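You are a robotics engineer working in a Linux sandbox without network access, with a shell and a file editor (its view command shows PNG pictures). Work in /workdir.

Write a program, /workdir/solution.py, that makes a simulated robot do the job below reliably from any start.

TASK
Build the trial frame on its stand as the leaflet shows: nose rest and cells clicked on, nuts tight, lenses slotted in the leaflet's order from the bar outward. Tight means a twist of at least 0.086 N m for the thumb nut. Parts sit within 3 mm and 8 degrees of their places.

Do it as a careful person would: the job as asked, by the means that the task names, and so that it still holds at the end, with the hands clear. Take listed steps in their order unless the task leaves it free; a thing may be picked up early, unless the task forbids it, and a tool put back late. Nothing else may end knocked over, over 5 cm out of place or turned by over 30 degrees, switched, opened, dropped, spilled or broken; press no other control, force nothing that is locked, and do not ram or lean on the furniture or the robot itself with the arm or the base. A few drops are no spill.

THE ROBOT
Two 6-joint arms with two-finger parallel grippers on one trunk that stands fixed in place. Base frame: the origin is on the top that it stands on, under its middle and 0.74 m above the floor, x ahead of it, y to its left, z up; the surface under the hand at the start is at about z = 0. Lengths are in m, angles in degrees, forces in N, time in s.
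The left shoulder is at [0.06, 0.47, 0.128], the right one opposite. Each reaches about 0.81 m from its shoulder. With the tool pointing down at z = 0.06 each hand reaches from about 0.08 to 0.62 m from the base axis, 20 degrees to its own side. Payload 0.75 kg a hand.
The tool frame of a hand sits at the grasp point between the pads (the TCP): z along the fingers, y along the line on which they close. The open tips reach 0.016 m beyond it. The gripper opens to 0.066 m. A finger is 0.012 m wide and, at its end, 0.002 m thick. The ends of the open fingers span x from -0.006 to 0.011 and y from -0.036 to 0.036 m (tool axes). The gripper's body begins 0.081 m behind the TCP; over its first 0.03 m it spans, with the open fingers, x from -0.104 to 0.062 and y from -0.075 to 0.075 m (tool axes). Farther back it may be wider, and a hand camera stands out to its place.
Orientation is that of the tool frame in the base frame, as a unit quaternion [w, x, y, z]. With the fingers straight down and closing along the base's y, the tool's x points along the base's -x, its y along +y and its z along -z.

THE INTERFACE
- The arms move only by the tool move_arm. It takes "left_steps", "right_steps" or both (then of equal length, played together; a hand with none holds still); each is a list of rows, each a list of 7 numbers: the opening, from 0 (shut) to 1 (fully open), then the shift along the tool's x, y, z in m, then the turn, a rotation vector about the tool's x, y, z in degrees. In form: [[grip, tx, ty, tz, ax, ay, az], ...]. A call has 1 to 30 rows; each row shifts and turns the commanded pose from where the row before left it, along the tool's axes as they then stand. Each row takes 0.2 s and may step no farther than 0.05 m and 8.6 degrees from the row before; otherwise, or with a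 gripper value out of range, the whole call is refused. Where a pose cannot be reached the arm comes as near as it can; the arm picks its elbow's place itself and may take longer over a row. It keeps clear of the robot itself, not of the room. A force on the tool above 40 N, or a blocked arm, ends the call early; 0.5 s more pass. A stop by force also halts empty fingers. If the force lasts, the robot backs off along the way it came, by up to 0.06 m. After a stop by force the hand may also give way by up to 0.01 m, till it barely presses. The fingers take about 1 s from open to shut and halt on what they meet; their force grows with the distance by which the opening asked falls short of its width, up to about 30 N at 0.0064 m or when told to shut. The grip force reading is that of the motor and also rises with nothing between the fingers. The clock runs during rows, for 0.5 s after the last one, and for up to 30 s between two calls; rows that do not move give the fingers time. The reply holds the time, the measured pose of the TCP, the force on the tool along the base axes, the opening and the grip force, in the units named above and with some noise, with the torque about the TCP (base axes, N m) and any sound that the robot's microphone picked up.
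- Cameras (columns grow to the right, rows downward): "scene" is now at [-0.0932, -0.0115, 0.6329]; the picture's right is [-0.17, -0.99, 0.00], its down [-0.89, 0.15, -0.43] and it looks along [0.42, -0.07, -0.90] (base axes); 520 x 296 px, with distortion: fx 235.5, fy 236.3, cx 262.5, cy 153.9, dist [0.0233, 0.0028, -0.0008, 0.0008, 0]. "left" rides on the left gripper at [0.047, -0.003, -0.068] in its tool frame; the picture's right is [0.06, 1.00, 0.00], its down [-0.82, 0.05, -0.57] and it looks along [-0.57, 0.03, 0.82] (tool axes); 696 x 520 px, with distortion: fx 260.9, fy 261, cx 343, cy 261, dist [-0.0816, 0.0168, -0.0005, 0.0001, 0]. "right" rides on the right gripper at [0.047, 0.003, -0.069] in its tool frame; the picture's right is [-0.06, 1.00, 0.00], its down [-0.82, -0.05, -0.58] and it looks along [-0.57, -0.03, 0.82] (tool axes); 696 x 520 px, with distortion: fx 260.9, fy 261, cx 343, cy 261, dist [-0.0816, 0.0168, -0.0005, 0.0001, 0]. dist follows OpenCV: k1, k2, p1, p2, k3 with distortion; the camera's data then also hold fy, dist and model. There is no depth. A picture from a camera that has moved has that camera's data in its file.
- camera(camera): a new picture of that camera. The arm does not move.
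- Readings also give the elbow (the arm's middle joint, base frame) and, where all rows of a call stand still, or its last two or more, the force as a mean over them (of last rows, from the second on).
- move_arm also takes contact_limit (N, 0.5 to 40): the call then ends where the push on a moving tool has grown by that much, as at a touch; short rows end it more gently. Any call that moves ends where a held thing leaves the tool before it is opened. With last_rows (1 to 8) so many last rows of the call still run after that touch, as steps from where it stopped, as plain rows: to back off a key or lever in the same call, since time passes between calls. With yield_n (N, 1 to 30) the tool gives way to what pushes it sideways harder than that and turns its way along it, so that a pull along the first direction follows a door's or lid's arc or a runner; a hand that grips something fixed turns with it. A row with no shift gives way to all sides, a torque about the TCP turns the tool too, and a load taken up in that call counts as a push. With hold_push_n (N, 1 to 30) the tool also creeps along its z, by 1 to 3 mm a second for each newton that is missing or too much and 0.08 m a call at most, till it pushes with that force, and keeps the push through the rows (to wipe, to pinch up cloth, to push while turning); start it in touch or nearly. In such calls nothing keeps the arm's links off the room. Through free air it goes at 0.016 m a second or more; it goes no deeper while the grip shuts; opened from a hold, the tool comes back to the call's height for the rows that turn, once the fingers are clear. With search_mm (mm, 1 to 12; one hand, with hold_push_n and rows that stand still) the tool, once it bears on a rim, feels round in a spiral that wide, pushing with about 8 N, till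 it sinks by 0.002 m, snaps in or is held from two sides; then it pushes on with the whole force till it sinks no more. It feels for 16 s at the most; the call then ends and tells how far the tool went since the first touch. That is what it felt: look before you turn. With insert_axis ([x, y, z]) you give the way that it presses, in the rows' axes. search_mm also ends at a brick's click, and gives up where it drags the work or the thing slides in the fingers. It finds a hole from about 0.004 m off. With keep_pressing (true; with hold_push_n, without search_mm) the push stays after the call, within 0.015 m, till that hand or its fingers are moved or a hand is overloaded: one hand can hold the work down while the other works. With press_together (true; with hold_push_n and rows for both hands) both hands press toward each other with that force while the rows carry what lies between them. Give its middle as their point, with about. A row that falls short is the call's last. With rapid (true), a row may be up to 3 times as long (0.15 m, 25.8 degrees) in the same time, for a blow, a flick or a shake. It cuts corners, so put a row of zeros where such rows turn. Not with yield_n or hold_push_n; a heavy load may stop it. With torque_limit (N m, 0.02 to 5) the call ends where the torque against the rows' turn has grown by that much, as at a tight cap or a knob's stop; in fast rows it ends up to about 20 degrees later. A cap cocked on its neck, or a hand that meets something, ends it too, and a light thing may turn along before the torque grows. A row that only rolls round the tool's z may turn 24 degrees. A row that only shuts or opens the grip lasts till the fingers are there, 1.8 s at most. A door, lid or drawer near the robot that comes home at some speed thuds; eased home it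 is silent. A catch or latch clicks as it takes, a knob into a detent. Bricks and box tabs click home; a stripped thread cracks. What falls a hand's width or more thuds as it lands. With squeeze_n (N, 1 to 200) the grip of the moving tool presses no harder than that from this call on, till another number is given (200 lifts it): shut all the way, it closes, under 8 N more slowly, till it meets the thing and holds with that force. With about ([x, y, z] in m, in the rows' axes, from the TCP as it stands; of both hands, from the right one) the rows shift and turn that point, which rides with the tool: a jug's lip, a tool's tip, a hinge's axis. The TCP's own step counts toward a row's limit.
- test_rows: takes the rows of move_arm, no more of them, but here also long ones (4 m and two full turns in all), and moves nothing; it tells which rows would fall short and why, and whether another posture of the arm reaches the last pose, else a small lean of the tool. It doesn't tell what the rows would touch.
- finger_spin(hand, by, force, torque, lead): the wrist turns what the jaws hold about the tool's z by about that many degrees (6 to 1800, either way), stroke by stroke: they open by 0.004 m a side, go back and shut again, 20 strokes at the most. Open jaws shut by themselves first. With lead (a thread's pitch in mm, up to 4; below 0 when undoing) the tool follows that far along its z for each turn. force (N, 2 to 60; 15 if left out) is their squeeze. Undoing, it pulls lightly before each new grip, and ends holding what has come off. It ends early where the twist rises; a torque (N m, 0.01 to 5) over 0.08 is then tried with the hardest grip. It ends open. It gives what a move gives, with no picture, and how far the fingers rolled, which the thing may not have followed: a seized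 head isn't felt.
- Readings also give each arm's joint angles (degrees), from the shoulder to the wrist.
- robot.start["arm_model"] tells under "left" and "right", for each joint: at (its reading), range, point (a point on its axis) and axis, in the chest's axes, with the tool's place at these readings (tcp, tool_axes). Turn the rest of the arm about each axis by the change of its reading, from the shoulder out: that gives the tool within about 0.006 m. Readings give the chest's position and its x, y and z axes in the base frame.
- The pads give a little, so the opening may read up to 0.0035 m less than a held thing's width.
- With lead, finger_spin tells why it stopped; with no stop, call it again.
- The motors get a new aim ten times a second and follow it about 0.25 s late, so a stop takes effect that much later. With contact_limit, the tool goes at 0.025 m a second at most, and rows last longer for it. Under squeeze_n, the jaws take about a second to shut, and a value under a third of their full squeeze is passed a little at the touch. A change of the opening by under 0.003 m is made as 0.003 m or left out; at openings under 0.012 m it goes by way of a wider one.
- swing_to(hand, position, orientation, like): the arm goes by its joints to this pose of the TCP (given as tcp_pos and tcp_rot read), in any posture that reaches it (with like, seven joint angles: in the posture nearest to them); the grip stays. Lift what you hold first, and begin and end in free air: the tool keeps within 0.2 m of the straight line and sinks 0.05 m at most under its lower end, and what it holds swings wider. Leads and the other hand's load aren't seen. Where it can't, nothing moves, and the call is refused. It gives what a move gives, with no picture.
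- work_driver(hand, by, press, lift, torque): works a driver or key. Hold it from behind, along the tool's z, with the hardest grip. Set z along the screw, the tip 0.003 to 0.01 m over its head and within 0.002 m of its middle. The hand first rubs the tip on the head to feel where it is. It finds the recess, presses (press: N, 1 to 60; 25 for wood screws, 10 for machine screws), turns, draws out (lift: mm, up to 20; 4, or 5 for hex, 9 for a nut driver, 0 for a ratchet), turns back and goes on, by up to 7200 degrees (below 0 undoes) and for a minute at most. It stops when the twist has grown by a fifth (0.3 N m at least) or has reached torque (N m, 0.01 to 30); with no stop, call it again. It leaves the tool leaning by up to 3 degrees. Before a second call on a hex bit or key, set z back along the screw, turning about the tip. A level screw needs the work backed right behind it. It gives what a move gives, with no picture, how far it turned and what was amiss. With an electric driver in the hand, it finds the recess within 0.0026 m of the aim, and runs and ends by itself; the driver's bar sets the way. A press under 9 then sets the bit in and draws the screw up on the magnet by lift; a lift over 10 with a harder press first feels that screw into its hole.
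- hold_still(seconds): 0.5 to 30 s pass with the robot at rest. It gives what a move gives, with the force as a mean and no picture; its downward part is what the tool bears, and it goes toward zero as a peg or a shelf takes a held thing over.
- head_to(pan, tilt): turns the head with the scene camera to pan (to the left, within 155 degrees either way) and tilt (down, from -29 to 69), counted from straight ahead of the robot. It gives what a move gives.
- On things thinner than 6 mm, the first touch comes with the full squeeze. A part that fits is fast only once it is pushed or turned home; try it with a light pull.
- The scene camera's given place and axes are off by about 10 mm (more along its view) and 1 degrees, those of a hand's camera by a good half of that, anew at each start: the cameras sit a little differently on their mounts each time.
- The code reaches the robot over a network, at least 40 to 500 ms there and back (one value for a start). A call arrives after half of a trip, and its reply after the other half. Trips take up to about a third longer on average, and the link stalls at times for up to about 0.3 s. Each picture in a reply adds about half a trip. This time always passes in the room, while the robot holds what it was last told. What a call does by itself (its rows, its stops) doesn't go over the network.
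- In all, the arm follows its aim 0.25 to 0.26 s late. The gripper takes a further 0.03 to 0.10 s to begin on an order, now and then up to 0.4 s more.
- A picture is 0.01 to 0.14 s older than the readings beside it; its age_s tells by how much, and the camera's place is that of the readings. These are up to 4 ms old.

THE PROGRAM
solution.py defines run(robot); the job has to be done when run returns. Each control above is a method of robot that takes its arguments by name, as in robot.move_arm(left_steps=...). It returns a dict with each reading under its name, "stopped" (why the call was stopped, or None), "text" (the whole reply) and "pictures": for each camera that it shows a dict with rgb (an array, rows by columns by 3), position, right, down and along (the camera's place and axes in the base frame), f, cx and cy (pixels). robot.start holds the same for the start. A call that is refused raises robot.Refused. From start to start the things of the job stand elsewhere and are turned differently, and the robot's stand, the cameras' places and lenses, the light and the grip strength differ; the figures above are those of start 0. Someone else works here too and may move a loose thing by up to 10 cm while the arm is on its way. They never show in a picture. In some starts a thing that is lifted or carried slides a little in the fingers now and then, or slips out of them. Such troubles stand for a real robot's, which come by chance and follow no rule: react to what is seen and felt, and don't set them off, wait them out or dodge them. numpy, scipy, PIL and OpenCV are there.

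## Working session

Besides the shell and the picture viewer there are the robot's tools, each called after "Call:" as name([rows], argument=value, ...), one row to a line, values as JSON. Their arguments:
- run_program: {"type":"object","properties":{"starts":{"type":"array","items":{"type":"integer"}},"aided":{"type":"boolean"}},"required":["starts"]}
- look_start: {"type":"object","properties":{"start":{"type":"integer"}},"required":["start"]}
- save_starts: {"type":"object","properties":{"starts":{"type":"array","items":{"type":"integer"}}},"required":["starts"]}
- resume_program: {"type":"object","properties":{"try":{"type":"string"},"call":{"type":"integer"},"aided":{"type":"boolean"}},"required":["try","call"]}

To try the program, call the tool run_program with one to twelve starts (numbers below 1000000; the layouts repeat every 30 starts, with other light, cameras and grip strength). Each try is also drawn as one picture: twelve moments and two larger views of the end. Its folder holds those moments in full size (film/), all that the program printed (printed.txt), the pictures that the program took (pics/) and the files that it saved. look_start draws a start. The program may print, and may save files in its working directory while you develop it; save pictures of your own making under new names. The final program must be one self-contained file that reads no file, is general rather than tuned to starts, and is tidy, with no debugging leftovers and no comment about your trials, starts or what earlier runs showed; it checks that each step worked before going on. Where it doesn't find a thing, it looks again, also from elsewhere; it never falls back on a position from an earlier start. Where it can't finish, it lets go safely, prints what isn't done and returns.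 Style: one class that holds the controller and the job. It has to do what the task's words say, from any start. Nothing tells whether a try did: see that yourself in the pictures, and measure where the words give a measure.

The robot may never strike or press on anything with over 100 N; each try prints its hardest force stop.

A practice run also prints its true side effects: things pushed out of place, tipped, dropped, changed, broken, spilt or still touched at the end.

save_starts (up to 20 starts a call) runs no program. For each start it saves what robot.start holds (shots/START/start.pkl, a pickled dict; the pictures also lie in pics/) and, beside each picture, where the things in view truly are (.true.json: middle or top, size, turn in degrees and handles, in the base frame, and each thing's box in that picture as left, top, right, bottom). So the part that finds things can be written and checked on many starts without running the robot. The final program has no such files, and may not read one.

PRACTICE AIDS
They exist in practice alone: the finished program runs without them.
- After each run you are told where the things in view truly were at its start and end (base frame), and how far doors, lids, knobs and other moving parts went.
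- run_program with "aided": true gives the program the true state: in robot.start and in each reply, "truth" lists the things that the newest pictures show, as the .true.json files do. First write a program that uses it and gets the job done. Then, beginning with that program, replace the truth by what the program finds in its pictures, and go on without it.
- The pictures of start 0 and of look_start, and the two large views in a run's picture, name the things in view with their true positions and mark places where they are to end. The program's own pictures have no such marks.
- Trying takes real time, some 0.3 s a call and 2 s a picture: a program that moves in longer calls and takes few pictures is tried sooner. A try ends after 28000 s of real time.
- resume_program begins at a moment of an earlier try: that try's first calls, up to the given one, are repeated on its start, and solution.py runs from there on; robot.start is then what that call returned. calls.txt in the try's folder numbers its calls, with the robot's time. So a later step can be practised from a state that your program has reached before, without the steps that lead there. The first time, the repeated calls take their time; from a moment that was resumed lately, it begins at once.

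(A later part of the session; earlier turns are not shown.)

```bash
cd /workdir && cat src/j_plan.py src/k_hands.py src/l_job.py
```

```text
    # -- Planning how to hold a part -------------------------------------------------------------

    def obstacles(self, thing, middle):
        """Points on the other things near a spot."""
        points = np.vstack([carry(self.place_of(other), other.shape.cloud) for other in self.things
                            if other is not thing and other.state not in ('unseen', 'held')])
        return points[np.linalg.norm(points - middle, axis=1) < 260]

    def clearance(self, points, tool, narrow, wide):
        """How far a hand stays from some points, the plates and the bench while it opens from narrow to wide."""
        hull = carry(tool, hand_hull(wide))
        floor = np.zeros(len(hull))
        for plate in self.plates:
            over = np.abs(carry(inv(self.place_of(plate)), hull)[:, :2]) < PLATES[plate.name][1]
            floor[over.all(1)] = PLATE_TOP
        height = hull[:, 2] - floor - 6 * (np.arange(len(hull)) < len(PALM.hull))
        return min(height.min() + 1, hand_clearance(carry(inv(tool), points), narrow, wide))

    def posture_cost(self, arm, tools, margin):
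        """What it costs to have the tool at some poses, nearness to the joints' limits and the room counted."""
        postures = [joints_for(arm.name, tool, arm.errors) for tool in tools]
        leeway = min(map(slack, postures))
        if leeway < 2 * margin or np.abs(postures[-1] - postures[0]).max() > 70:
            return math.inf
        free = self.room_gap(arm_balls(arm.name, postures[0], arm.errors))
        return math.inf if free < 6 * margin - 6 else 1.5 * max(0, 15 - leeway) + max(0, 25 - free)

    def way_down(self, arm, tool, grasp, points, rooms, height, margin):
        """The cost of bringing a hand straight down to a pose and the room to open it by; None if it cannot."""
        lean = angle_between(tool[:3, 2], -EZ)
        cost = math.inf if lean > 66 else self.posture_cost(arm, [tool, lifted(tool, height)], margin)
        if cost == math.inf:
            return None
        for room in rooms:
            wide, clear = min(66, grasp.width + room), math.inf
            for z in (0, 7, 16, 30, 50):
                clear = min(clear, self.clearance(points, lifted(tool, z), grasp.width, wide))
                if clear < 1.4 * margin:
                    break
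            if clear >= (1.4 * margin if room == rooms[-1] else 2.5):
                return cost + lean ** 2 / 100 + 6 * max(0, 4 - clear) + (rooms[0] - room) / 2, wide
        return None

    def ways_to_pick(self, thing):
        """For each hold (arm, grasp) with which a part can be picked up: its cost and that step."""
        place, ways = self.place_of(thing), {}
        points, own = self.obstacles(thing, place[:3, 3]), carry(place, thing.shape.cloud)
        for arm, grasp, turn in itertools.product(self.arms, grasps_of(thing.model, thing.kind), turns_of(thing.kind)):
            tool = place @ turn @ grasp.tool
            way = abs(tool[2, 1]) < 0.45 and self.way_down(arm, tool, grasp, points, (24, 14, 8), 20, 1)
            if way and all(hand_clearance(carry(inv(lifted(tool, z)), own), way[1], way[1]) > 1.5 for z in (5, 12, 22)):
                cost = way[0] + grasp.cost + 40 * abs(tool[2, 1]) + 25 * thing.failed.count((arm, grasp))
                if cost < ways.get((arm, grasp), (math.inf,))[0]:
                    ways[arm, grasp] = cost, functools.partial(self.pick, arm, thing, grasp, turn, way[1])
        return ways

    def way_to_fit(self, thing, points, hold, margin):
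        """The cost of fitting a part with a hold, and that step; None if it cannot be."""
        (arm, grasp), seat, ways = hold, SEATS[thing.kind], []
        for turn in turns_of(thing.kind):
            for drop in range(seat.drop + 1):
                goal = lifted(thing.goal, drop) @ turn
                tool = self.place_of(thing.base) @ goal @ grasp.tool
                way = self.way_down(arm, tool, grasp, points, (6,), seat.entry - drop + 16, margin)
                if way:
                    ways.append((way[0] + 4 * drop, functools.partial(self.insert, arm, thing, goal)))
        return min(ways, key=lambda way: way[0], default=None)

    def meeting(self, thing, giver, taker):
        """A pose of a part in free air at which two holds can have it at once, with its cost; None if there is none."""
        left, right = (dict((giver, taker))[arm].tool[:3, 2] for arm in self.arms)
        across = unit(right - left)
        ahead = unit(np.cross(across, 0.01 * giver[1].tool[:3, 0] - left - right))
        axes = np.c_[ahead, across, np.cross(ahead, across)]
        found = []
        for roll, pitch, yaw in itertools.product((0, -20, 20, -40, 40), (0, -30, 30, -60, 60), (0, -30, 30)):
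            place = pose(MEETING, rot((0, 0, yaw)) @ rot((roll, 0, 0)) @ rot((0, pitch, 0)) @ axes.T) @ pose(-thing.shape.middle)
            cost = (abs(roll) + abs(pitch) + abs(yaw)) / 10
            for arm, grasp in giver, taker:
                tools = [place @ grasp.tool @ pose((0, 0, -back)) for back in (0, STAND_OFF)]
                low = carry(tools[0], hand_hull(66))[:, 2].min() < CEILING
                cost += math.inf if low or cost == math.inf else self.posture_cost(arm, tools, 3)
            found.append((cost, len(found), place))
            if cost < 5:
                break
        cost, _, place = min(found)
        return None if cost == math.inf else (cost, place)

    def bare_spots(self, thing):
        """Spots of the bench with nothing near, the roomiest first."""
        points = self.obstacles(thing, np.array([230, 0, 0]))[::9, :2]
        spots = level_grid(np.arange(130, 420, 15.0), np.arange(-150, 151, 15.0), 0).reshape(-1, 3)
        room = np.linalg.norm(spots[:, None, :2] - points, axis=2).min(1)
        for plate in self.plates:
            room[np.all(np.abs(carry(inv(self.place_of(plate)), spots)[:, :2]) < PLATES[plate.name][1], 1)] = 0
        room[np.hypot(spots[:, 0] - 230, spots[:, 1]) > 200] = 0
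        best = np.argsort(np.abs(spots[:, 1]) / 8 + np.abs(spots[:, 0] - 220) / 8 - np.minimum(room, thing.shape.radius + 60))
        return [spots[k] for k in best if room[k] > thing.shape.radius + 15][:40:8]

    def way_to_pass(self, thing, spots, giver, taker):
        """The cost of going from one hold to another, in the air or by way of the bench, and that step."""
        if giver[0] is not taker[0] and hands_apart(giver[1], taker[1]) > 4:
            found = self.meeting(thing, giver, taker)
            if found:
                cost = 60 + found[0] + 8 * (8 - hands_apart(giver[1], taker[1]))
                return cost, functools.partial(self.hand_over, thing, taker[1], found[1])
        rests = [rests_for(thing.model, thing.kind, grasp) for _, grasp in (giver, taker)]
        for k, (spot, points), yaw in itertools.product(set(rests[0]) & set(rests[1]), spots, range(0, 360, 30)):
            place, cost = turn_z(yaw, spot) @ rests[0][k], 90
            for arm, grasp in giver, taker:
                way = cost < math.inf and self.way_down(arm, place @ grasp.tool, grasp, points, (14,), 20, 0.7)
                cost += way[0] if way else math.inf
            if cost < math.inf:
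                return cost, functools.partial(self.lay_down, giver[0], thing, place)
        return None

    def plan(self, thing):
        """The first step of the best way to get a part to its place, changing the hold up to twice."""
        points = self.obstacles(thing, (self.place_of(thing.base) @ thing.goal)[:3, 3])
        if thing.state == 'held':
            hold = thing.parent, Node(tool=inv(thing.local), width=thing.width, cost=0)
            way = self.way_to_fit(thing, points, hold, 0.2)
            if way:
                return way[1]
            layer = {hold: (0, None)}
        else:
            layer = self.ways_to_pick(thing)
        holds = list(itertools.product(self.arms, grasps_of(thing.model, thing.kind)))
        ends = {hold: way[0] for hold in holds if (way := self.way_to_fit(thing, points, hold, 1))}
        spots = [(spot, self.obstacles(thing, spot)) for spot in self.bare_spots(thing)]

        def onward(layer, takers, enough):
            reached = {}
            for giver, taker in sorted(itertools.product(layer, takers), key=lambda p: layer[p[0]][0] + takers[p[1]]):
                way = self.way_to_pass(thing, spots, giver, taker) if taker not in reached else None
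                if way:
                    reached[taker] = layer[giver][0] + way[0] + taker[1].cost, layer[giver][1] or way[1]
                if len(reached) == enough:
                    break
            return reached

        arrived = {hold: way for hold, way in layer.items() if hold in ends} or onward(layer, ends, 6)
        if not arrived:
            arrived = onward(onward(layer, {hold: hold[1].cost for hold in holds}, 150), ends, 6)
        if not arrived:
            raise Setback(f'there is no way to get the {thing.name} to its place')
        return arrived[min(arrived, key=lambda hold: arrived[hold][0] + ends[hold])][1]

    # -- Handling the parts ----------------------------------------------------------------------

    def hover(self, arm, tool):
        """Travel to straight above a pose, with the hand and its load over the top of things."""
        height = max(30, CEILING - 10 - carry(tool, self.extent(arm))[:, 2].min())
        self.travel(arm, np.clip(joints_for(arm.name, lifted(tool, height), arm.errors), LOWEST, HIGHEST))

    def glide(self, arm, tool, pace=12.0):
        self.follow(arm, self.line_to(arm, tool), pace)

    def approach(self, arm, target, along, keys, things, aside=np.zeros(3)):
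        """Bring the tool exactly to a pose from a little way off, looking first. The target gives that pose."""
        def before(distance, share=0):
            return pose(share * aside - distance * along) @ target()

        for tolerance in (0.8, 1.1, 1.6):
            trim = arm.trim if tolerance > 0.8 else np.zeros(6)
            self.glide(arm, before(16, 1), 10)
            if tolerance == 0.8:
                self.see(arm, *things)
            arm.trim = trim
            for distance, share in (12, 0.3), (8.5, 0), (5.5, 0), (2.5, 0), (0, 0):
                self.check(arm, self.inch(arm, before(distance, share), keys.mean(0), along))
            if np.linalg.norm(self.aside(arm, target(), keys, along), axis=1).max() < tolerance:
                return
        raise Setback(f'the {arm.name} hand does not come into line')

    def see(self, arm, thing, *others):
        """Look at a part or a plate that has to show, and to be where it was."""
        was = inv(self.place_of(arm)) @ self.place_of(thing)
        view = self.look(arm, thing, *others)
        if thing not in view.seen:
            thing.examined = False
            raise Setback(f'the {thing.name} does not show')
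        moved = gap(inv(self.place_of(arm)) @ self.place_of(thing) @ pose(thing.shape.middle), was @ pose(thing.shape.middle))
        if np.linalg.norm(moved[:3]) > 12 or (thing.kind != 'nut' and np.linalg.norm(moved[3:]) > 12):
            raise Setback(f'the {thing.name} has moved')
        return view

    def take_hold(self, arm, thing, grasp):
        """Shut the fingers on a part, which they turn and centre between them."""
        self.set_grip(arm, 0)
        if not grasp.width - 4.5 < arm.opening < grasp.width + 1.5:
            raise Setback(f'the {thing.name} is not between the fingers as it should be')
        local, pinch = inv(self.place_of(arm)) @ self.place_of(thing), carry(grasp.tool, BITE)
        axis = local[:3, :3] @ grasp.tool[:3, 1]
        turned = rot(unit(np.cross(axis, EY)) * angle_between(axis, EY)) @ local[:3, :3]
        local = pose(carry(local, pinch) * (1, 0, 1), turned) @ pose(-pinch)
        self.put(thing, arm, self.place_of(arm) @ local, 'held')
        self.loosen(thing, (1, 0.4, 1, 1, 3, 1.5))
        arm.load, thing.width = thing, grasp.width

    def back_off(self, arm, direction, distance):
        """Move straight away from something, whatever the commanded pose is."""
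        self.move(arm, self.line_to(arm, pose(distance * direction) @ self.place_of(arm)), 10, learn=False)

    def pick(self, arm, thing, grasp, turn, opening):
        def target():
            return self.place_of(thing) @ grasp.tool

        self.lay(thing, self.place_of(thing) @ turn)
        thing.failed.append((arm, grasp))
        arm.grip = opening / 66
        self.hover(arm, target())
        self.see(arm, thing)
        self.approach(arm, target, -EZ, BITE[None], [thing])
        thing.examined = False
        self.take_hold(arm, thing, grasp)
        self.back_off(arm, EZ, 25)
        self.check_load(arm)
        thing.failed.pop()

    def check_load(self, arm):
        """See that a hand still has its part."""
        thing = arm.load
        if arm.opening < thing.width - 4.5 or thing not in self.look(arm).seen:
            self.lose(thing)
            raise Setback(f'the {arm.name} hand has lost the {thing.name}')

    def hand_over(self, thing, grasp, place):
        giver = thing.parent
        taker = self.other(giver)

        def target():
            return self.place_of(thing) @ grasp.tool

        self.travel(giver, joints_for(giver.name, place @ inv(thing.local), giver.errors))
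        self.loosen(thing, CARRIED)
        self.check_load(giver)
        taker.grip = min(66, grasp.width + 12) / 66
        self.travel(taker, joints_for(taker.name, target() @ pose((0, 0, -STAND_OFF)), taker.errors), beside=True)
        self.see(taker, thing)
        self.glide(taker, target() @ pose((0, 0, -40)))
        self.see(taker, thing)
        self.approach(taker, target, target()[:3, 2], BITE[None], [thing])
        width = thing.width
        self.take_hold(taker, thing, grasp)
        giver.load = None
        self.set_grip(giver, width + 10)
        self.back_off(giver, -self.place_of(giver)[:3, 2], STAND_OFF)
        self.check_load(taker)

    def lower(self, arm, tool, key, depth):
        """Go on down to a pose and a little beyond, till the load bears on something; gives how high it stays."""
        height = self.place_of(arm)[2, 3] - tool[2, 3]
        asked = links(arm.name, arm.wanted, arm.errors)[-1][2, 3] - tool[2, 3]
        lag = height - asked
        for z in np.linspace(asked, -depth, 2 + int((asked + depth) / 3.2))[1:]:
            self.check(arm, self.inch(arm, lifted(tool, z), key, -EZ, steer=False))
            height = self.place_of(arm)[2, 3] - tool[2, 3]
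            if height - z - lag > 2.5:
                break
        return height

    def let_go(self, arm):
        thing, arm.load = arm.load, None
        self.set_grip(arm, thing.width + 6)
        self.back_off(arm, EZ, 35)

    def lay_down(self, arm, thing, place):
        """Put a part down on the bench, to take it anew."""
        def target():
            return place @ inv(thing.local)

        self.hover(arm, target())
        self.loosen(thing, CARRIED)
        self.check_load(arm)
        self.glide(arm, lifted(target(), 10))
        self.lower(arm, target(), BITE, 1.5)
        self.lay(thing, place)
        self.let_go(arm)
        thing.examined = thing in self.look(arm, thing).seen

    def insert(self, arm, thing, goal):
        seat, base = SEATS[thing.kind], thing.base
        entry = seat.entry - (goal[2, 3] - thing.goal[2, 3])

        def target(height=entry + 1.5):
            return lifted(self.place_of(base) @ goal @ inv(thing.local), height)

        self.hover(arm, target())
        self.loosen(thing, CARRIED)
        held = thing.local
        self.see(arm, self.stand, base)
        aside = seat.behind * self.place_of(base)[:3, 1]
        self.approach(arm, target, -EZ, carry(thing.local, seat.keys), [self.stand, base], aside)
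        height = self.lower(arm, target(0), carry(thing.local, seat.keys).mean(0), 0 if seat.drop else 2)
        self.finish(arm, thing, height)

    def finish(self, arm, thing, height):
        self.note('height', height)
        if thing.kind in ('nose rest', 'cell'):
            tool = self.place_of(thing.base) @ thing.goal @ inv(thing.local)
            asked = links(arm.name, arm.wanted, arm.errors)[-1][2, 3] - tool[2, 3]
            f0 = arm.force[2]
            for k in range(1, 14):
                self.check(arm, self.inch(arm, lifted(tool, asked - 1.5 * k), BITE, -EZ, steer=False))
                self.note('press', k, self.place_of(arm)[2, 3] - tool[2, 3], arm.force)
                if 'click' in self.heard or arm.force[2] > 27:
                    break
            self.inch(arm, lifted(tool, self.place_of(arm)[2, 3] - tool[2, 3] - 1), BITE, -EZ, steer=False)
        self.loosen(thing, CARRIED)
        self.look(arm, thing.base)
        self.note('held off', twist(inv(self.place_of(thing.base) @ thing.goal) @ self.place_of(thing)))
        if thing.kind == 'nut':
            for k in range(4):
                self.call('finger_spin', hand=arm.name, by=1800, force=15, torque=0.1, lead=0.7)
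                arm.sure = False
                if 'tight' in self.heard or 'twist' in self.heard:
                    break
        self.put(thing, thing.base, self.place_of(thing.base) @ thing.goal, 'placed')
        self.loosen(thing, SEATS[thing.kind].play)
        self.let_go(arm)
        view = self.look(arm, thing.base, thing)
        self.note('placed off', thing in view.seen, twist(inv(thing.goal) @ thing.local))

    # -- The job ---------------------------------------------------------------------------------

    def add_parts(self):
        """The parts in the leaflet's order, each with the thing that it goes on and its pose there."""
        sides = (-1, 'left'), (1, 'right')
        bar = self.add_thing('bar', 'bar', self.stand, pose((0, -30, 76)))
        self.add_thing('nose rest', 'nose rest', bar, pose())
        cells = {side: self.add_thing(word + ' cell', 'cell', bar, pose((32 * side, 0, 0))) for side, word in sides}
        for (model, z), (side, word) in itertools.product((('side arm', 0), ('nut', 3)), sides):
            self.add_thing(f'{word} {model}', model, bar, pose((70 * side, 0, z)))
        for slot, side in itertools.product(range(3), cells):
            name = LENS_ORDER[side][slot] + ' lens'
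            self.add_thing(name, name, cells[side], pose((0, -12.4 - 7 * slot, -36.3)))
        return self.things[len(self.plates):]

    def recover(self):
        """After a setback: let go of what is not held properly, and get the hands up and free."""
        for arm in self.arms:
            if arm.load is None and arm.grip == 0:
                self.set_grip(arm, arm.opening + 8)
            if arm.load and arm.opening < arm.load.width - 4.5:
                self.lose(arm.load)
            path = self.rise(arm, arm.q)
            if len(path) > 1:
                self.move(arm, path, 12, learn=False)

    def fit_part(self, thing):
        """Work on a part till it is in its place."""
        setbacks = 0
        while thing.state != 'placed':
            try:
                if thing.state == 'unseen':
                    self.find(thing)
                elif thing.state == 'loose' and not thing.examined:
                    self.examine(thing)
                else:
                    self.plan(thing)()
            except Setback as setback:
                self.note(setback)
                setbacks += 1
                if setbacks > 4:
                    raise
                self.recover()

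    def build(self):
        self.get_bearings()
        for part in self.parts:
            self.fit_part(part)
```

```bash
cd /workdir && cat x_log.py dev.py lg.sh v.py t4.py t5.py t6.py t7.py
```

```text
import pickle,os,io,time,traceback,re
np.set_printoptions(precision=1,suppress=True,linewidth=190)
class _P(pickle.Pickler):
    def persistent_id(s,o):
        for k,v in SHAPES.items():
            if o is v: return k
        if isinstance(o,SimpleNamespace) and (hasattr(o,'slope_x') or hasattr(o,'planes')): return 'none'
    def reducer_override(s,o):
        return (SimpleNamespace,(),o.__dict__) if isinstance(o,Node) else NotImplemented
class _U(pickle.Unpickler):
    def persistent_load(s,k): return SHAPES.get(k)
    def find_class(s,m,n): return Node if n in('Node','SimpleNamespace') else super().find_class(m,n)
_SKIP=('robot','logf','shot','now','truth','txt','ncall','depth')
def _dump(B):
    f=io.BytesIO(); _P(f).dump({k:v for k,v in B.__dict__.items() if k not in _SKIP}); return f.getvalue()
def _s(x):
    if isinstance(x,Node): return x.name if hasattr(x,'name') else f'grasp{carry(x.tool,BITE)}z{x.tool[:3,2]}y{x.tool[:3,1]}'
    if isinstance(x,np.ndarray): return str(twist(x) if x.shape==(4,4) else x)
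    if isinstance(x,float): return f'{x:.2f}'
    if isinstance(x,(list,tuple)): return '['+','.join(map(_s,x))+']'
    return '' if callable(x) or isinstance(x,SimpleNamespace) else str(x)
class Logged(FrameBuilder):
    def __init__(s,robot,state=None):
        s.logf=open('log.pkl','wb'); s.txt=open('log.txt','w'); s.shot=s.now=s.ncall=s.depth=0; s.truth=robot.start.get('truth')
        if state is None: super().__init__(robot)
        else: s.__dict__.update(_U(io.BytesIO(state)).load()); s.robot=robot; s.take_readings(robot.start)
    def note(s,*a): s.txt.write(f'{s.now:6.0f} c{s.ncall} '+' '*s.depth+' '.join(map(_s,a))+'\n'); s.txt.flush()
    def take_readings(s,reply):
        s.now=reply['time']; return super().take_readings(reply)
    def call(s,control,**kw):
        s.ncall+=1; r=super().call(control,**kw)
        extra=[l for l in r.get('text','').split('\n') if l.strip() and not re.match(r'(time|left_|right_|chest|head pan|(left|right) joints allow)',l)]
        if extra or r['stopped']: s.note('  >',control,r['stopped'],' | '.join(extra)[:500])
        return r
    def snap(s,arm,picture=None):
        given=picture is not None
        if not given:
            s.ncall+=1; r=s.robot.camera(camera=arm.name); picture=r['pictures'][arm.name]; s.truth=r.get('truth')
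        p={k:v for k,v in picture.items() if k!='rgb'}
        p['png']=cv2.imencode('.png',np.uint8(picture['rgb']))[1] if given else None
        s.shot+=not given
        cov=s.cov; s.cov=np.float32(cov); state=_dump(s); s.cov=cov
        pickle.dump(dict(state=state,picture=p,arm=arm.name,truth=s.truth,time=s.now,shot=s.shot,where=[f.name for f in traceback.extract_stack()[-9:-1] if f.name not in('w','look')]),s.logf); s.logf.flush()
        s.merits=[]
        return super().snap(arm,picture)
    def fit(s,view,thing,*a,**k):
        f=super().fit(view,thing,*a,**k); s.merits.append((thing,f)); return f
    def look(s,arm,*things):
        was={t:inv(s.place_of(arm))@s.place_of(t) for t in s.things if t.state!='unseen'}
        v=super().look(arm,*things); out=[]
        for t in dict.fromkeys(t for t,f in s.merits):
            F=[f for u,f in s.merits if u is t]; d=''
            if t in was and t in v.seen: g=gap(inv(s.place_of(arm))@s.place_of(t)@pose(t.shape.middle),was[t]@pose(t.shape.middle)); d=f' d{np.linalg.norm(g[:3]):.1f}/{np.linalg.norm(g[3:]):.1f}'
            out.append(('' if t in v.seen else '!')+t.name+' '+','.join(f'{merit(f)*100:.0f}' for f in F[:2])+(f'+{len(F)-2}' if len(F)>2 else '')+f' n{F[0].count}'+d)
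        s.merits=[]; s.note(f'#{s.shot}',arm.name[0].upper(),'; '.join(out)); return v
    def aside(s,*a):
        r=super().aside(*a); s.note('aside',np.linalg.norm(r,axis=1)); return r
    def plan(s,thing):
        os.makedirs('states',exist_ok=True); open(f'states/{s.ncall}.pkl','wb').write(_dump(s)); t=time.process_time()
        r=super().plan(thing); s.note('PLAN',thing.name,f'{time.process_time()-t:.1f}s'); return r
    def best_fit(s,views,thing,places,spread):
        f=super().best_fit(views,thing,places,spread)
        if f and (len(places)>1 or merit(f)>0.3): s.note('best',thing.name,len(places),float(merit(f)),carry(f.place,thing.shape.middle),'up',f.place[2,:3])
        return f
    def take_hold(s,arm,*a):
        try: super().take_hold(arm,*a)
        finally: s.note('opening',float(arm.opening))
def _wrap(name):
    def w(s,*a,**k):
        s.note(name.upper(),*a); s.depth+=1
        try: return getattr(FrameBuilder,name)(s,*a,**k)
        finally: s.depth-=1
    setattr(Logged,name,w)
for _n in 'pick insert hand_over lay_down examine find search recover park lose tighten press_home check_all'.split():
    if hasattr(FrameBuilder,_n): _wrap(_n)
def run(robot):
    state=open(RESUME,'rb').read() if 'RESUME' in globals() else None
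    B=Logged(robot,state)
    try:
        if state is None: B.build()
        else:
            for part in B.parts: B.fit_part(part)
    except Exception: B.note(traceback.format_exc())
    B.note('END')
import glob,pickle,time,sys
exec(compile(''.join(open(f).read() for f in sorted(glob.glob('/workdir/src/[a-z]_*.py'))),'/workdir/my/all.py','exec'))
open('/workdir/my/all.py','w').write(''.join(open(f).read() for f in sorted(glob.glob('/workdir/src/[a-z]_*.py'))))
from lib import sheet,load
np.set_printoptions(precision=2,suppress=True,linewidth=190)
def tile(ims,out='my/a.png',width=1800):
    rows=[[]]
    for im in ims:
        if rows[-1] and sum(i.shape[1]+4 for i in rows[-1])+im.shape[1]>width: rows.append([])
        rows[-1].append(im)
    R=[]
    for r in rows:
        h=max(i.shape[0] for i in r); x=np.hstack([cv2.copyMakeBorder(i,0,h-i.shape[0]+4,0,4,0) for i in r]); R.append(x)
    w=max(r.shape[1] for r in R); cv2.imwrite(out,np.vstack([cv2.copyMakeBorder(r,0,0,0,w-r.shape[1],0) for r in R]))
MOUNT={'left':pose((47.05,-2.82,-68.7),(-28.083,-26.428,83.64)),'right':pose((47.05,2.82,-68.7),(-26.85,-28.553,90.216))}
def start_truth(s):
    import json; T={}
    for f in glob.glob(f'/workdir/shots/{s}/pics/*.true.json'):
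        for t in json.load(open(f))['things']: T[t['name'],tuple(t['centre'])]=t
    return list(T.values())
class Fake:
    class Refused(Exception): pass
    def __init__(s,start): s.start=start
def fake(s): return Fake(pickle.load(open(f'/workdir/shots/{s}/start.pkl','rb')))
def draw(rgb,view,items,scale=2,crop=None,flip=True,text=''):
    "items: (shape, place in room[, others]) or fit lines"
    im=cv2.resize(np.uint8(rgb)[:,:,::-1],None,fx=scale,fy=scale,interpolation=cv2.INTER_CUBIC); P=[]
    for it in items:
        o=outline(view,it[0],inv(view.pose)@it[1],it[2] if len(it)>2 else (),2.5); P.append(o.pixel)
        if not len(o.pixel): continue
        off,w=find_edges(view,o,3); g=borne_out(off,w,np.zeros(len(off)),1.0)
        for p,gg in zip(o.pixel,g): cv2.circle(im,tuple(np.round(((p+0.5)*scale-0.5)*4).astype(int)),3,(0,255,0) if gg>0.3 else (0,0,255),-1,cv2.LINE_AA,2)
    if crop is not None and len(np.vstack(P)):
        P=np.vstack(P if crop>0 else P[-1:]); lo=np.maximum(0,(P.min(0)-abs(crop))*scale).astype(int); hi=((P.max(0)+abs(crop))*scale).astype(int); im=im[lo[1]:hi[1],lo[0]:hi[0]]
    im=np.ascontiguousarray(im[::-1,::-1] if flip else im)
    if text: cv2.putText(im,text,(3,14),0,0.5,(255,0,255),1,cv2.LINE_AA)
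    return im
STARTS=list(range(30))+[46,76,106,136,166,196,226,256]
class Sim:
    "kinematic stand-in for the robot: rows are followed exactly"
    class Refused(Exception): pass
    def __init__(s,n):
        s.start=fake(n).start; s.T={h:tool_reading(s.start,h) for h in SIDE}; s.op={h:66. for h in SIDE}; s.t=0
        s.m={h:inv(s.T[h])@camera_reading(s.start['pictures'][h]) for h in SIDE}
    def reply(s):
        r={'stopped':None,'time':s.t,'text':''}
        for h,T in s.T.items():
            q=joints_for(h,T); q=q-drag(q,0); T=links(h,q)[-1]; x,y,z,w=Rotation.from_matrix(T[:3,:3]).as_quat()
            r.update({h+'_tcp_pos':T[:3,3]/1000,h+'_tcp_rot':[w,x,y,z],h+'_joint angles':np.insert(q,2,0),h+'_opening':s.op[h]/1000,h+'_ft_force':[0,0,0],h+'_grip_force':0})
        return r
    def swing_to(s,hand,position,orientation,like):
        s.T[hand]=tool_reading({hand+'_tcp_pos':position,hand+'_tcp_rot':orientation},hand); return s.reply()
    def move_arm(s,**kw):
        for h in SIDE:
            for r in kw.get(h+'_steps',[]): s.T[h]=s.T[h]@pose(np.array(r[1:4])*1000,r[4:]); s.op[h]=66*r[0]; s.t+=0.2
        return s.reply()
    def camera(s,camera):
        C=tool_reading(s.reply(),camera)@s.m[camera]; p=dict(s.start['pictures'][camera]); p.update(position=C[:3,3]/1000,right=C[:3,0],down=C[:3,1],along=C[:3,2]); return {'pictures':{camera:p}}
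import io,os,json
class _U(pickle.Unpickler):
    def persistent_load(s,k): return SHAPES.get(k)
    def find_class(s,m,n): return Node if n in('Node','SimpleNamespace') else super().find_class(m,n)
def folder(run,start): return f'/workdir/runs/{run:03d}_start{start}'
def entries(run,start):
    f=open(folder(run,start)+'/log.pkl','rb'); E=[]
    files=sorted(p for p in glob.glob(folder(run,start)+'/pics/*.png') if not os.path.basename(p).startswith('000') and 'scene' not in p)
    while True:
        try: e=pickle.load(f)
        except Exception: return E
        e['file']=None if e['picture']['png'] is not None else files[e['shot']-1] if e['shot']<=len(files) else None; E.append(e)
def pic(e):
    p=dict(e['picture']); p['rgb']=cv2.imdecode(p['png'],1) if p['png'] is not None else cv2.imread(e['file'])[:,:,::-1]; return p
def restore(e):
    B=FrameBuilder.__new__(FrameBuilder); B.__dict__=_U(io.BytesIO(e['state'])).load(); B.cov=np.float64(B.cov); B.robot=None
    for a in B.arms: a.state='free'
    return B,B.arms[e['arm']=='right']
#!/bin/bash
# lg.sh run start [from call] [to call]: compact log
sed -E 's/(left|right) joints allow a turn[^|]*\|? ?//; s/(lens|parts) board [0-9,+]+ n[0-9]+ d[0-9]\.[0-9]\/0\.[0-9];? ?//g; s/ +/ /g' runs/$(printf %03d $1)_start$2/log.txt | grep -vE '> move_arm None *$' | awk -v a=${3:-0} -v b=${4:-99999} '{c=substr($2,2)+0} ($2!~/^c[0-9]/)||(c>=a&&c<=b)' | cut -d' ' -f3- | cut -c1-${W:-260}
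# v.py run start shots... : pictures with the models after replaying the look; prints the truth of things on the stand
exec(open('dev.py').read())
run,s=int(sys.argv[1]),int(sys.argv[2]); E={e['shot']:e for e in entries(run,s)}; ims=[]
TN={'bridge bar':'bar','lens cell':'cell','thumb nut':'nut','nose rest':'nose rest','side arm':'side arm','minus sphere lens':'red lens','plus sphere lens':'black lens','minus cylinder lens':'yellow lens','plus cylinder lens':'blue lens','filter lens':'green lens','prism lens':'white lens'}
Z=float(os.environ.get('Z',1.3)); box_=[int(x) for x in os.environ.get('BOX','150,20,550,330').split(',')]
for a in sys.argv[3:]:
    e=E[int(a.rstrip('r'))]; B,arm=restore(e); p=pic(e); v=B.snap(arm,p)
    if a[-1]!='r':
        B.track_plates(v)
        for t in B.parts:
            if t.state in('held','placed'): B.track(v,t,LEEWAY[t.state])
    items=[] if a[-1]=='r' else [(t.shape,B.place_of(t),B.sight(v,t,B.place_of(t))[1]) for t in B.things if t.state!='unseen' and B.in_view(v,t)>0 and (t in B.parts or os.environ.get('P'))]
    im=draw(p['rgb'],v,items,Z,flip=False); x0,y0,x1,y1=[int(k*Z) for k in box_]; im=np.ascontiguousarray(im[y0:y1,x0:x1][::-1,::-1]); cv2.putText(im,a,(3,14),0,0.5,(255,0,255),1); ims.append(im)
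    T=e['truth'] or []; S=[t for t in T if t['name']=='trial frame stand']
    if S and os.environ.get('T','1')=='1':
        S=turn_z(S[0]['yaw'],np.array(S[0]['centre'])*(1000,1000,0)); o=[]
        for t in T:
            if t['name'] in TN:
                c=carry(inv(S),np.array(t['centre'])*1000)
                if abs(c[0])<100 and abs(c[1])<90: o.append(f"{TN[t['name']]} {(c-SHAPES[TN[t['name']]].middle-(0,-30,76)).round().astype(int)} y{wrap(t['yaw']-yaw_of(S)):.0f} t{t['tilt']}")
        print(a,'; '.join(o))
tile(ims,width=int(os.environ.get('WIDTH',1600)))
exec(open('dev.py').read())
exec(open('x_log.py').read())
os.chdir('my')
exec(open('../t2.py').read().split("if __name__")[0].split('\n',1)[1].replace("'my/sv","'sv"))
for s in [int(a) for a in sys.argv[1:]]:
    B0,V,T=survey(s); B=Logged(Sim(s)); B.merits=[]
    for p,q in zip(B.plates,B0.plates): B.put(p,None,q.local,'loose')
    B.leaflet=leaflet_pose(V[2])
    for board,vs,half in (B.parts_board,V[3:6],180),(B.lens_board,V[6:],150):
        B.look_around=lambda *a:vs
        B.search([part for part in B.parts if HOMES[part.kind][0] == board.name], B.place_of(board)[:2, 3], half)
    del B.look_around
    open(f'scene{s}.pkl','wb').write(_dump(B)); print(s,[p.name for p in B.parts if p.state=='unseen'])
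exec(open('dev.py').read())
exec(open('x_log.py').read())
os.chdir('my')
def lean(T): return round(angle_between(T[:3,2],-EZ))
def rehearse(B):
    out=[]
    for th in B.parts:
        o=th.name.split()[-1][:4] if th.kind!='lens' else th.name[:3]; o+=':'; t=time.time()
        for k in range(8):
            try: st=FrameBuilder.plan(B,th)
            except Setback as e: o+='NOWAY'; break
            a=st.args; n='pick' if len(a)==5 else 'hand_over' if a[0] is th else 'lay_down' if st.func==B.lay_down else 'insert'
            if n=='pick':
                arm,_,g,turn,w=a; P=B.place_of(th)@turn; T=P@g.tool; o+=f'{arm.name[0].upper()}{lean(T)}'
            elif n=='hand_over':
                _,g,P=a; arm=B.other(th.parent); o+=f'>H'
            elif n=='lay_down':
                arm,_,P=a; o+=f'>T{lean(P@inv(th.local))} '; B.lay(th,P); continue
            else:
                arm,_,G=a; o+=f'>{lean(B.place_of(th.base)@G@inv(th.local))}'+(f'd{G[2,3]-th.goal[2,3]:.0f}' if th.kind=='lens' else ''); break
            B.put(th,arm,B.place_of(arm)@inv(g.tool),'held'); th.width=g.width
        B.put(th,th.base,B.place_of(th.base)@th.goal,'placed'); out.append(o+(f'({time.time()-t:.0f}s)' if time.time()-t>4 else ''))
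    return ' '.join(out)
if __name__=='__main__':
  for s in [int(a) for a in sys.argv[1:]]:
    B=Logged(Sim(s),open(f'scene{s}.pkl','rb').read()); print(s,B.stand.local[:2,3].round(),round(yaw_of(B.stand.local)),rehearse(B),flush=True)
# errors of the filter against the truth, in the stand's frame, from the state logged at the NEXT picture's time is not usable, so replay each look
exec(open('dev.py').read())
TN={'bridge bar':'bar','lens cell':'cell','thumb nut':'nut','nose rest':'nose rest','side arm':'side arm','minus sphere lens':'red lens','plus sphere lens':'black lens','minus cylinder lens':'yellow lens','plus cylinder lens':'blue lens','filter lens':'green lens','prism lens':'white lens'}
run,s=int(sys.argv[1]),int(sys.argv[2]); lo,hi=int(sys.argv[3]),int(sys.argv[4])
for e in entries(run,s):
    if not lo<=e['shot']<=hi or 'insert' not in e['where']: continue
    B,arm=restore(e); S=[t for t in e['truth'] if t['name']=='trial frame stand']
    if not S or not arm.load: continue
    th=arm.load; v=B.snap(arm,pic(e)); B.track_plates(v); S=turn_z(S[0]['yaw'],np.array(S[0]['centre'])*(1000,1000,0))
    def err():
        c=carry(inv(B.place_of(B.stand))@B.place_of(th),th.shape.middle)
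        return min((c-carry(inv(S),np.array(t['centre'])*1000) for t in e['truth'] if TN.get(t['name'])==th.model),key=np.linalg.norm,default=None)
    a=err(); B.track(v,th,LEEWAY['held']); print(e['shot'],th.name,a,'->',err(),'in tool',carry(th.local,th.shape.middle))
exec(open('t5.py').read().split("if __name__")[0])
for a in sys.argv[1:]:
    s,k=map(int,a.split(':')); B=Logged(Sim(s),open(f'scene{s}.pkl','rb').read())
    for th in B.parts[:k]: B.put(th,th.base,B.place_of(th.base)@th.goal,'placed')
    th=B.parts[k]; P=B.place_of(th); print(a,th.name,carry(inv(B.place_of(B.parts_board))@P,th.shape.middle),'up',P[2,:3],'low',carry(P,th.shape.hull)[:,2].min().round(1))
    W=B.ways_to_pick(th); print('  picks',len(W),[(h[0].name[0],round(w[0]),_s(h[1])[5:-10]) for h,w in sorted(W.items(),key=lambda x:x[1][0])[:4]])
    pts=B.obstacles(th,(B.place_of(th.base)@th.goal)[:3,3]); En={h:w[0] for h in itertools.product(B.arms,grasps_of(th.model,th.kind)) if (w:=B.way_to_fit(th,pts,h,1))}
    print('  ends',[sum(h[0] is a for h in En) for a in B.arms],'spots',[s[:2].round() for s in B.bare_spots(th)][:2])
    ok=[(g,t) for g in W for t in En if g[0] is not t[0] and hands_apart(g[1],t[1])>4]; print('  apart',len(ok),'meet',sum(B.meeting(th,g,t) is not None for g,t in ok[:20]))
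```

```bash
cd /workdir && W=220 ./lg.sh 18 16 | head -150
```

```text
c3 #1 R stand 62,32+2 n545; parts board 55,55+22 n451; lens board 26,33+6 n738
c6 #2 L lens board 64,20+3 n366 d26.7/3.2
c6 SEARCH [nose rest,left cell,right cell,left side arm,right side arm,left nut,right nut] [338.4 259. ] 180
c8 #3 L stand 80 n474 d3.3/0.2; 
c10 #4 L 
c13 #5 L stand 79 n241 d2.3/0.3; 
c13 best nose rest 1 0.56 [267.1 196.5 41.4] up [-0. -0. 1.]
c13 best left cell 1 0.53 [334.3 205. 43.8] up [0. 0. 1.]
c13 best left cell 1 0.51 [400.2 203.2 43.1] up [0. 0. 1.]
c13 best right cell 1 0.53 [334.3 205. 43.8] up [0. 0. 1.]
c13 best right cell 1 0.51 [400.2 203.2 43.1] up [0. 0. 1.]
c13 best left side arm 1 0.61 [336.2 301.8 34.4] up [ 0. -0. 1.]
c13 best left side arm 1 0.60 [337.3 340.1 33.8] up [-0. -0. 1.]
c13 best right side arm 1 0.61 [336.2 301.8 34.4] up [ 0. -0. 1.]
c13 best right side arm 1 0.60 [337.3 340.1 33.8] up [-0. -0. 1.]
c13 best left nut 24 0.67 [298.4 269. 15.1] up [0. 0. 1.]
c13 best right nut 24 0.60 [369.1 269.9 14.7] up [0. 0. 1.]
c13 SEARCH [bar,red lens,black lens,yellow lens,blue lens,green lens,white lens] [ 340.2 -201.3] 150
c15 #6 R stand 73 n353 d3.6/0.0
c17 #7 R stand 60 n397 d1.3/0.2; 
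c19 #8 R stand 63 n632 d0.8/0.1; 
c19 best bar 1 0.58 [ 408.9 -192.5 30.1] up [0. 0. 1.]
c19 best red lens 1 0.54 [ 338.8 -197.9 36.4] up [0.1 0. 1. ]
c19 best black lens 1 0.51 [ 272. -141.2 36.4] up [0.1 0. 1. ]
c19 best yellow lens 1 0.43 [ 284.4 -266.1 37.2] up [0.1 0. 1. ]
c19 best blue lens 1 0.54 [ 332.6 -135.5 36.4] up [0.1 0. 1. ]
c19 best green lens 1 0.39 [ 279.7 -203.3 37.8] up [0.1 0.1 1. ]
c19 best white lens 1 0.57 [ 344.8 -260.6 36.3] up [0.1 0. 1. ]
c19 PLAN bar 0.6s
c19 PICK right bar grasp[ 0. 0. -4.]z[ 0. 0. -1.]y[ 0. -1. 0.] [0. 0. 0. 0. 0. 0.] 33.80
c21 #9 R stand 58 n226 d1.6/0.2; bar 69,71 n396 d2.3/1.5
c23 #10 R stand 58 n273 d0.6/0.1; bar 72 n398 d1.7/0.4
c28 aside [0.6]
c29 opening 8.80
c31 #11 R !stand 58 n56; bar 73 n368 d0.8/0.7
c31 PLAN bar 0.0s
c31 INSERT right bar [ 0. -30. 76. 0. 0. 0.]
c33 #12 R stand 76 n380 d1.5/0.2; bar 56,61 n369 d0.6/0.6
c35 #13 R stand 73 n445 d1.2/0.1; bar 59,65 n371 d0.1/0.2
c40 aside [0.7 0.6]
c44 height 1.45
c45 #14 R stand 72 n463 d1.0/0.1; bar 57,61 n373 d0.3/0.5
c45 held off [-0.7 0.3 1.2 -0.3 -0.6 -0. ]
c48 #15 R stand 67 n641 d1.2/0.1; bar 70,70 n387 d1.4/0.5
c48 placed off True [ 0.1 0.1 0.4 0. 0.6 -0. ]
c48 PLAN nose rest 1.1s
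c48 PICK left nose rest grasp[ 0. 0. -1.5]z[ 0. 0. -1.]y[ 0. -1. 0.] [0. 0. 0. 0. 0. 0.] 40.70
c48 PARK right
c54 #16 L stand 75 n201 d0.6/0.2; nose rest 63,63 n141 d0.4/0.2
c56 #17 L stand 72 n230 d0.3/0.2; nose rest 60,61 n189 d0.4/0.3
c61 aside [0.7]
c62 opening 16.10
c64 #18 L stand 66 n227 d0.5/0.1; nose rest 58,59 n178 d0.9/0.5
c64 PLAN nose rest 0.0s
c64 INSERT left nose rest [0. 0. 0. 0. 0. 0.]
c66 #19 L stand 65 n494 d0.3/0.1; nose rest 38,57 n179 d4.5/0.6; bar 64,66 n362 d0.3/0.2
c68 #20 L stand 69 n482 d0.3/0.1; nose rest 57,58 n172 d0.1/0.1; bar 63,65 n410 d0.2/0.2
c73 aside [1.4 1.3]
c79 aside [1.1 1.1]
c85 aside [0.5 0.5]
c90 height -0.10
c91 press 1 -0.20 [-1.1 0.7 8. ]
c92 press 2 -0.31 [-0.8 -1.8 12.4]
c93 press 3 -0.33 [ 1.2 -3. 13.7]
c94 press 4 -0.45 [ 1.9 -4.4 14.8]
c95 press 5 -0.60 [ 0.3 -2.9 17.1]
c96 press 6 -0.63 [ 1.8 -3.1 17.8]
c97 press 7 -0.64 [ 1.2 -3.5 18.2]
c98 press 8 -0.65 [-1.2 0.1 17.3]
c99 press 9 -0.66 [-0.5 -0.3 20. ]
c100 press 10 -0.79 [ 0. -1.6 20.5]
c101 > move_arm None heard: snap
c101 press 11 -1.68 [-0.9 1.4 20.1]
c102 press 12 -1.70 [ 0.7 -0.1 23.1]
c103 press 13 -1.72 [-1.3 3.1 23.8]
c105 #21 L stand 64 n451 d0.3/0.2; nose rest 54,54 n164 d0.6/1.7; bar 55,63 n452 d7.3/0.6
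c105 held off [-0.7 0.1 -0.7 -0.4 -1.2 -0.2]
c108 #22 L stand 68 n470 d0.4/0.1; bar 50,65 n429 d7.1/0.9; nose rest 58,59 n153 d7.1/0.7
c108 placed off True [ 0.2 0. -0. -0.3 -0.6 -0. ]
c108 PLAN left cell 0.5s
c108 PICK left left cell grasp[ 0. 0. -1.5]z[ 0. 0. -1.]y[ 0. -1. 0.] [0. 0. 0. 0. 0. 0.] 40.70
c110 #23 L stand 78 n189 d0.7/0.1; left cell 64,63 n427 d0.9/0.6
c112 #24 L left cell 63,63 n496 d0.1/0.2
c117 aside [0.2]
c118 opening 16.10
c120 #25 L stand 77 n198 d0.2/0.1; left cell 65,65 n417 d0.1/0.4
c120 PLAN left cell 0.0s
c120 INSERT left left cell [-32. 0. 0. 0. 0. 0.]
c122 #26 L stand 77 n288 d0.5/0.2; left cell 60,61 n423 d0.1/0.1; bar 64,63 n294 d0.8/0.5
c124 #27 L stand 77 n292 d0.4/0.1; left cell 56,56 n421 d0.0/0.1; bar 67,65 n242 d0.8/0.1
c129 aside [1.6 1.6]
c135 aside [0.1 0.1]
c136 height 9.65
c137 press 1 8.35 [-0.5 0.5 1.7]
c138 press 2 6.62 [ 0.6 -1.9 2.5]
c139 press 3 5.13 [ 2. -2.3 2.2]
c140 press 4 1.76 [ 2.1 -2.6 1.8]
c141 press 5 0.75 [ 1.7 -3.1 1.6]
c142 press 6 -1.26 [ 2.9 -4.6 6. ]
c143 > move_arm None heard: snap
c143 press 7 -1.98 [ 3.1 -6.4 10.2]
c144 press 8 -1.99 [ 3.3 -5.4 10.1]
c145 press 9 -2.00 [ 1.5 -1. 9.3]
c146 press 10 -2.11 [ 2.4 -3.9 12.9]
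c147 press 11 -2.23 [ 1.1 -3.7 12.4]
c148 press 12 -2.23 [ 0.8 0.7 12.4]
c149 press 13 -2.26 [ 1.4 -3. 14.6]
c151 #28 L stand 75 n323 d0.4/0.1; left cell 49,48 n381 d0.4/0.8; bar 18,63 n281 d9.6/1.5
c151 held off [-0. -0.3 -1.3 -0. 1.3 -0. ]
c154 #29 L stand 78 n335 d0.7/0.1; bar 61,66 n271 d1.5/0.4; left cell 52,54 n365 d1.4/2.2
c154 placed off True [ 0.9 -0. -0.3 -0.4 1.9 -0.4]
c154 PLAN right cell 0.5s
c154 PICK left right cell grasp[ 0. 0. -1.5]z[ 0. 0. -1.]y[0. 1. 0.] [0. 0. 0. 0. 0. 0.] 40.70
c158 #30 L stand 62 n141 d0.4/0.2; right cell 64,64 n472 d0.4/0.5
c160 #31 L stand 65 n143 d0.4/0.1; right cell 62,63 n523 d0.3/0.4
c165 aside [0.3]
c166 opening 16.10
c168 #32 L !stand 34 n98; right cell 64,65 n454 d0.3/0.4
c168 PLAN right cell 0.0s
c168 INSERT left right cell [32. 0. 0. 0. 0. 0.]
c170 #33 L stand 76 n329 d0.5/0.1; right cell 61,69 n458 d5.3/0.3; bar 56,60 n173 d0.8/0.1
c172 #34 L stand 76 n313 d0.7/0.2; right cell 61,62 n452 d0.2/0.1; bar 52,57 n268 d0.4/0.7
c177 aside [0.3 0.3]
c182 height -2.01
c183 press 1 -4.32 [-0.6 0.8 2.2]
c184 press 2 -4.93 [ 0.3 -1.8 7.2]
c185 press 3 -5.14 [-0.5 -1.2 8.2]
c186 press 4 -5.24 [-0.1 -0.2 10. ]
c187 press 5 -5.25 [-3.5 2.1 9.9]
c188 press 6 -5.66 [-2.3 3. 13.4]
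c189 > move_arm None heard: snap
c189 press 7 -6.67 [-2.6 3. 17. ]
c190 press 8 -6.69 [-2.5 2.4 17.3]
c191 press 9 -6.69 [-4. 6.3 14.7]
c192 press 10 -6.69 [-2.6 4. 17.2]
c193 press 11 -6.80 [-2.9 4.7 21. ]
c194 press 12 -6.82 [-4.2 5.7 21.9]
c195 press 13 -6.83 [-4.8 7.8 22.1]
c197 #35 L stand 80 n305 d0.7/0.1; right cell 56,57 n425 d0.4/1.1; bar 59,62 n289 d0.8/0.2
c197 held off [-0.1 -0.2 -2.1 -0.4 1.5 0.5]
c200 #36 L stand 79 n358 d0.6/0.2; bar 52,59 n255 d0.7/0.2; right cell 38,57 n445 d5.3/4.0
c200 placed off True [-0.6 -0.5 -4. 3.3 2.1 1. ]
c200 PLAN left side arm 0.7s
c200 PICK left left side arm grasp[ 0. 55. 5.5]z[ 0. -0. -1.]y[1. 0. 0.] [0. 0. 0. 0. 0. 0.] 32.80
c203 #37 L stand 78 n496 d0.2/0.1; left side arm 70,69 n241 d0.9/0.8
c205 #38 L stand 69 n297 d0.1/0.1; left side arm 63,64 n298 d0.5/0.4
c210 aside [0.4]
c211 opening 7.90
c213 #39 L stand 77 n422 d0.6/0.2; left side arm 60,60 n272 d0.8/0.7
c213 PLAN left side arm 0.0s
```

```bash
cd /workdir && ls runs/018_start16 runs/018_start16/film | head -40; grep -n "finger_spin" runs/018_start*/log.txt | cut -c1-900; grep -n "snap" runs/018_start*/log.txt | cut -c1-400 | head
```

```text
runs/018_start16:
calls.txt
film
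film.png
log.pkl
log.txt
pics
printed.txt
solution.py
states

runs/018_start16/film:
00_0s.png
01_43s.png
02_77s.png
03_113s.png
04_159s.png
05_229s.png
06_318s.png
07_444s.png
08_617s.png
09_728s.png
10_857s.png
11_983s.png
runs/018_start24/log.txt:442:   457 c306    > finger_spin None fingers rolled: 430.0 | strokes: 4
runs/018_start24/log.txt:443:   476 c307    > finger_spin the grip shut on nothing fingers rolled: 0.0 | strokes: 0 | stopped: the grip shut on nothing
runs/018_start24/log.txt:444:   478 c308    > finger_spin the jaws are shut, and hold nothing fingers rolled: 0.0 | strokes: 0 | stopped: the jaws are shut, and hold nothing
runs/018_start24/log.txt:445:   480 c309    > finger_spin the jaws are shut, and hold nothing fingers rolled: 0.0 | strokes: 0 | stopped: the jaws are shut, and hold nothing
runs/018_start16/log.txt:149:   144 c101    > move_arm None left joints allow a turn about the tool's z of: [140.0, -200.0] | heard: snap
runs/018_start16/log.txt:211:   196 c143    > move_arm None left joints allow a turn about the tool's z of: [140.0, -200.0] | heard: snap
runs/018_start16/log.txt:279:   248 c189    > move_arm None left joints allow a turn about the tool's z of: [320.0, -20.0] | heard: snap
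runs/018_start24/log.txt:148:   144 c98    > move_arm None left joints allow a turn about the tool's z of: [20.0, -320.0] | heard: snap
```

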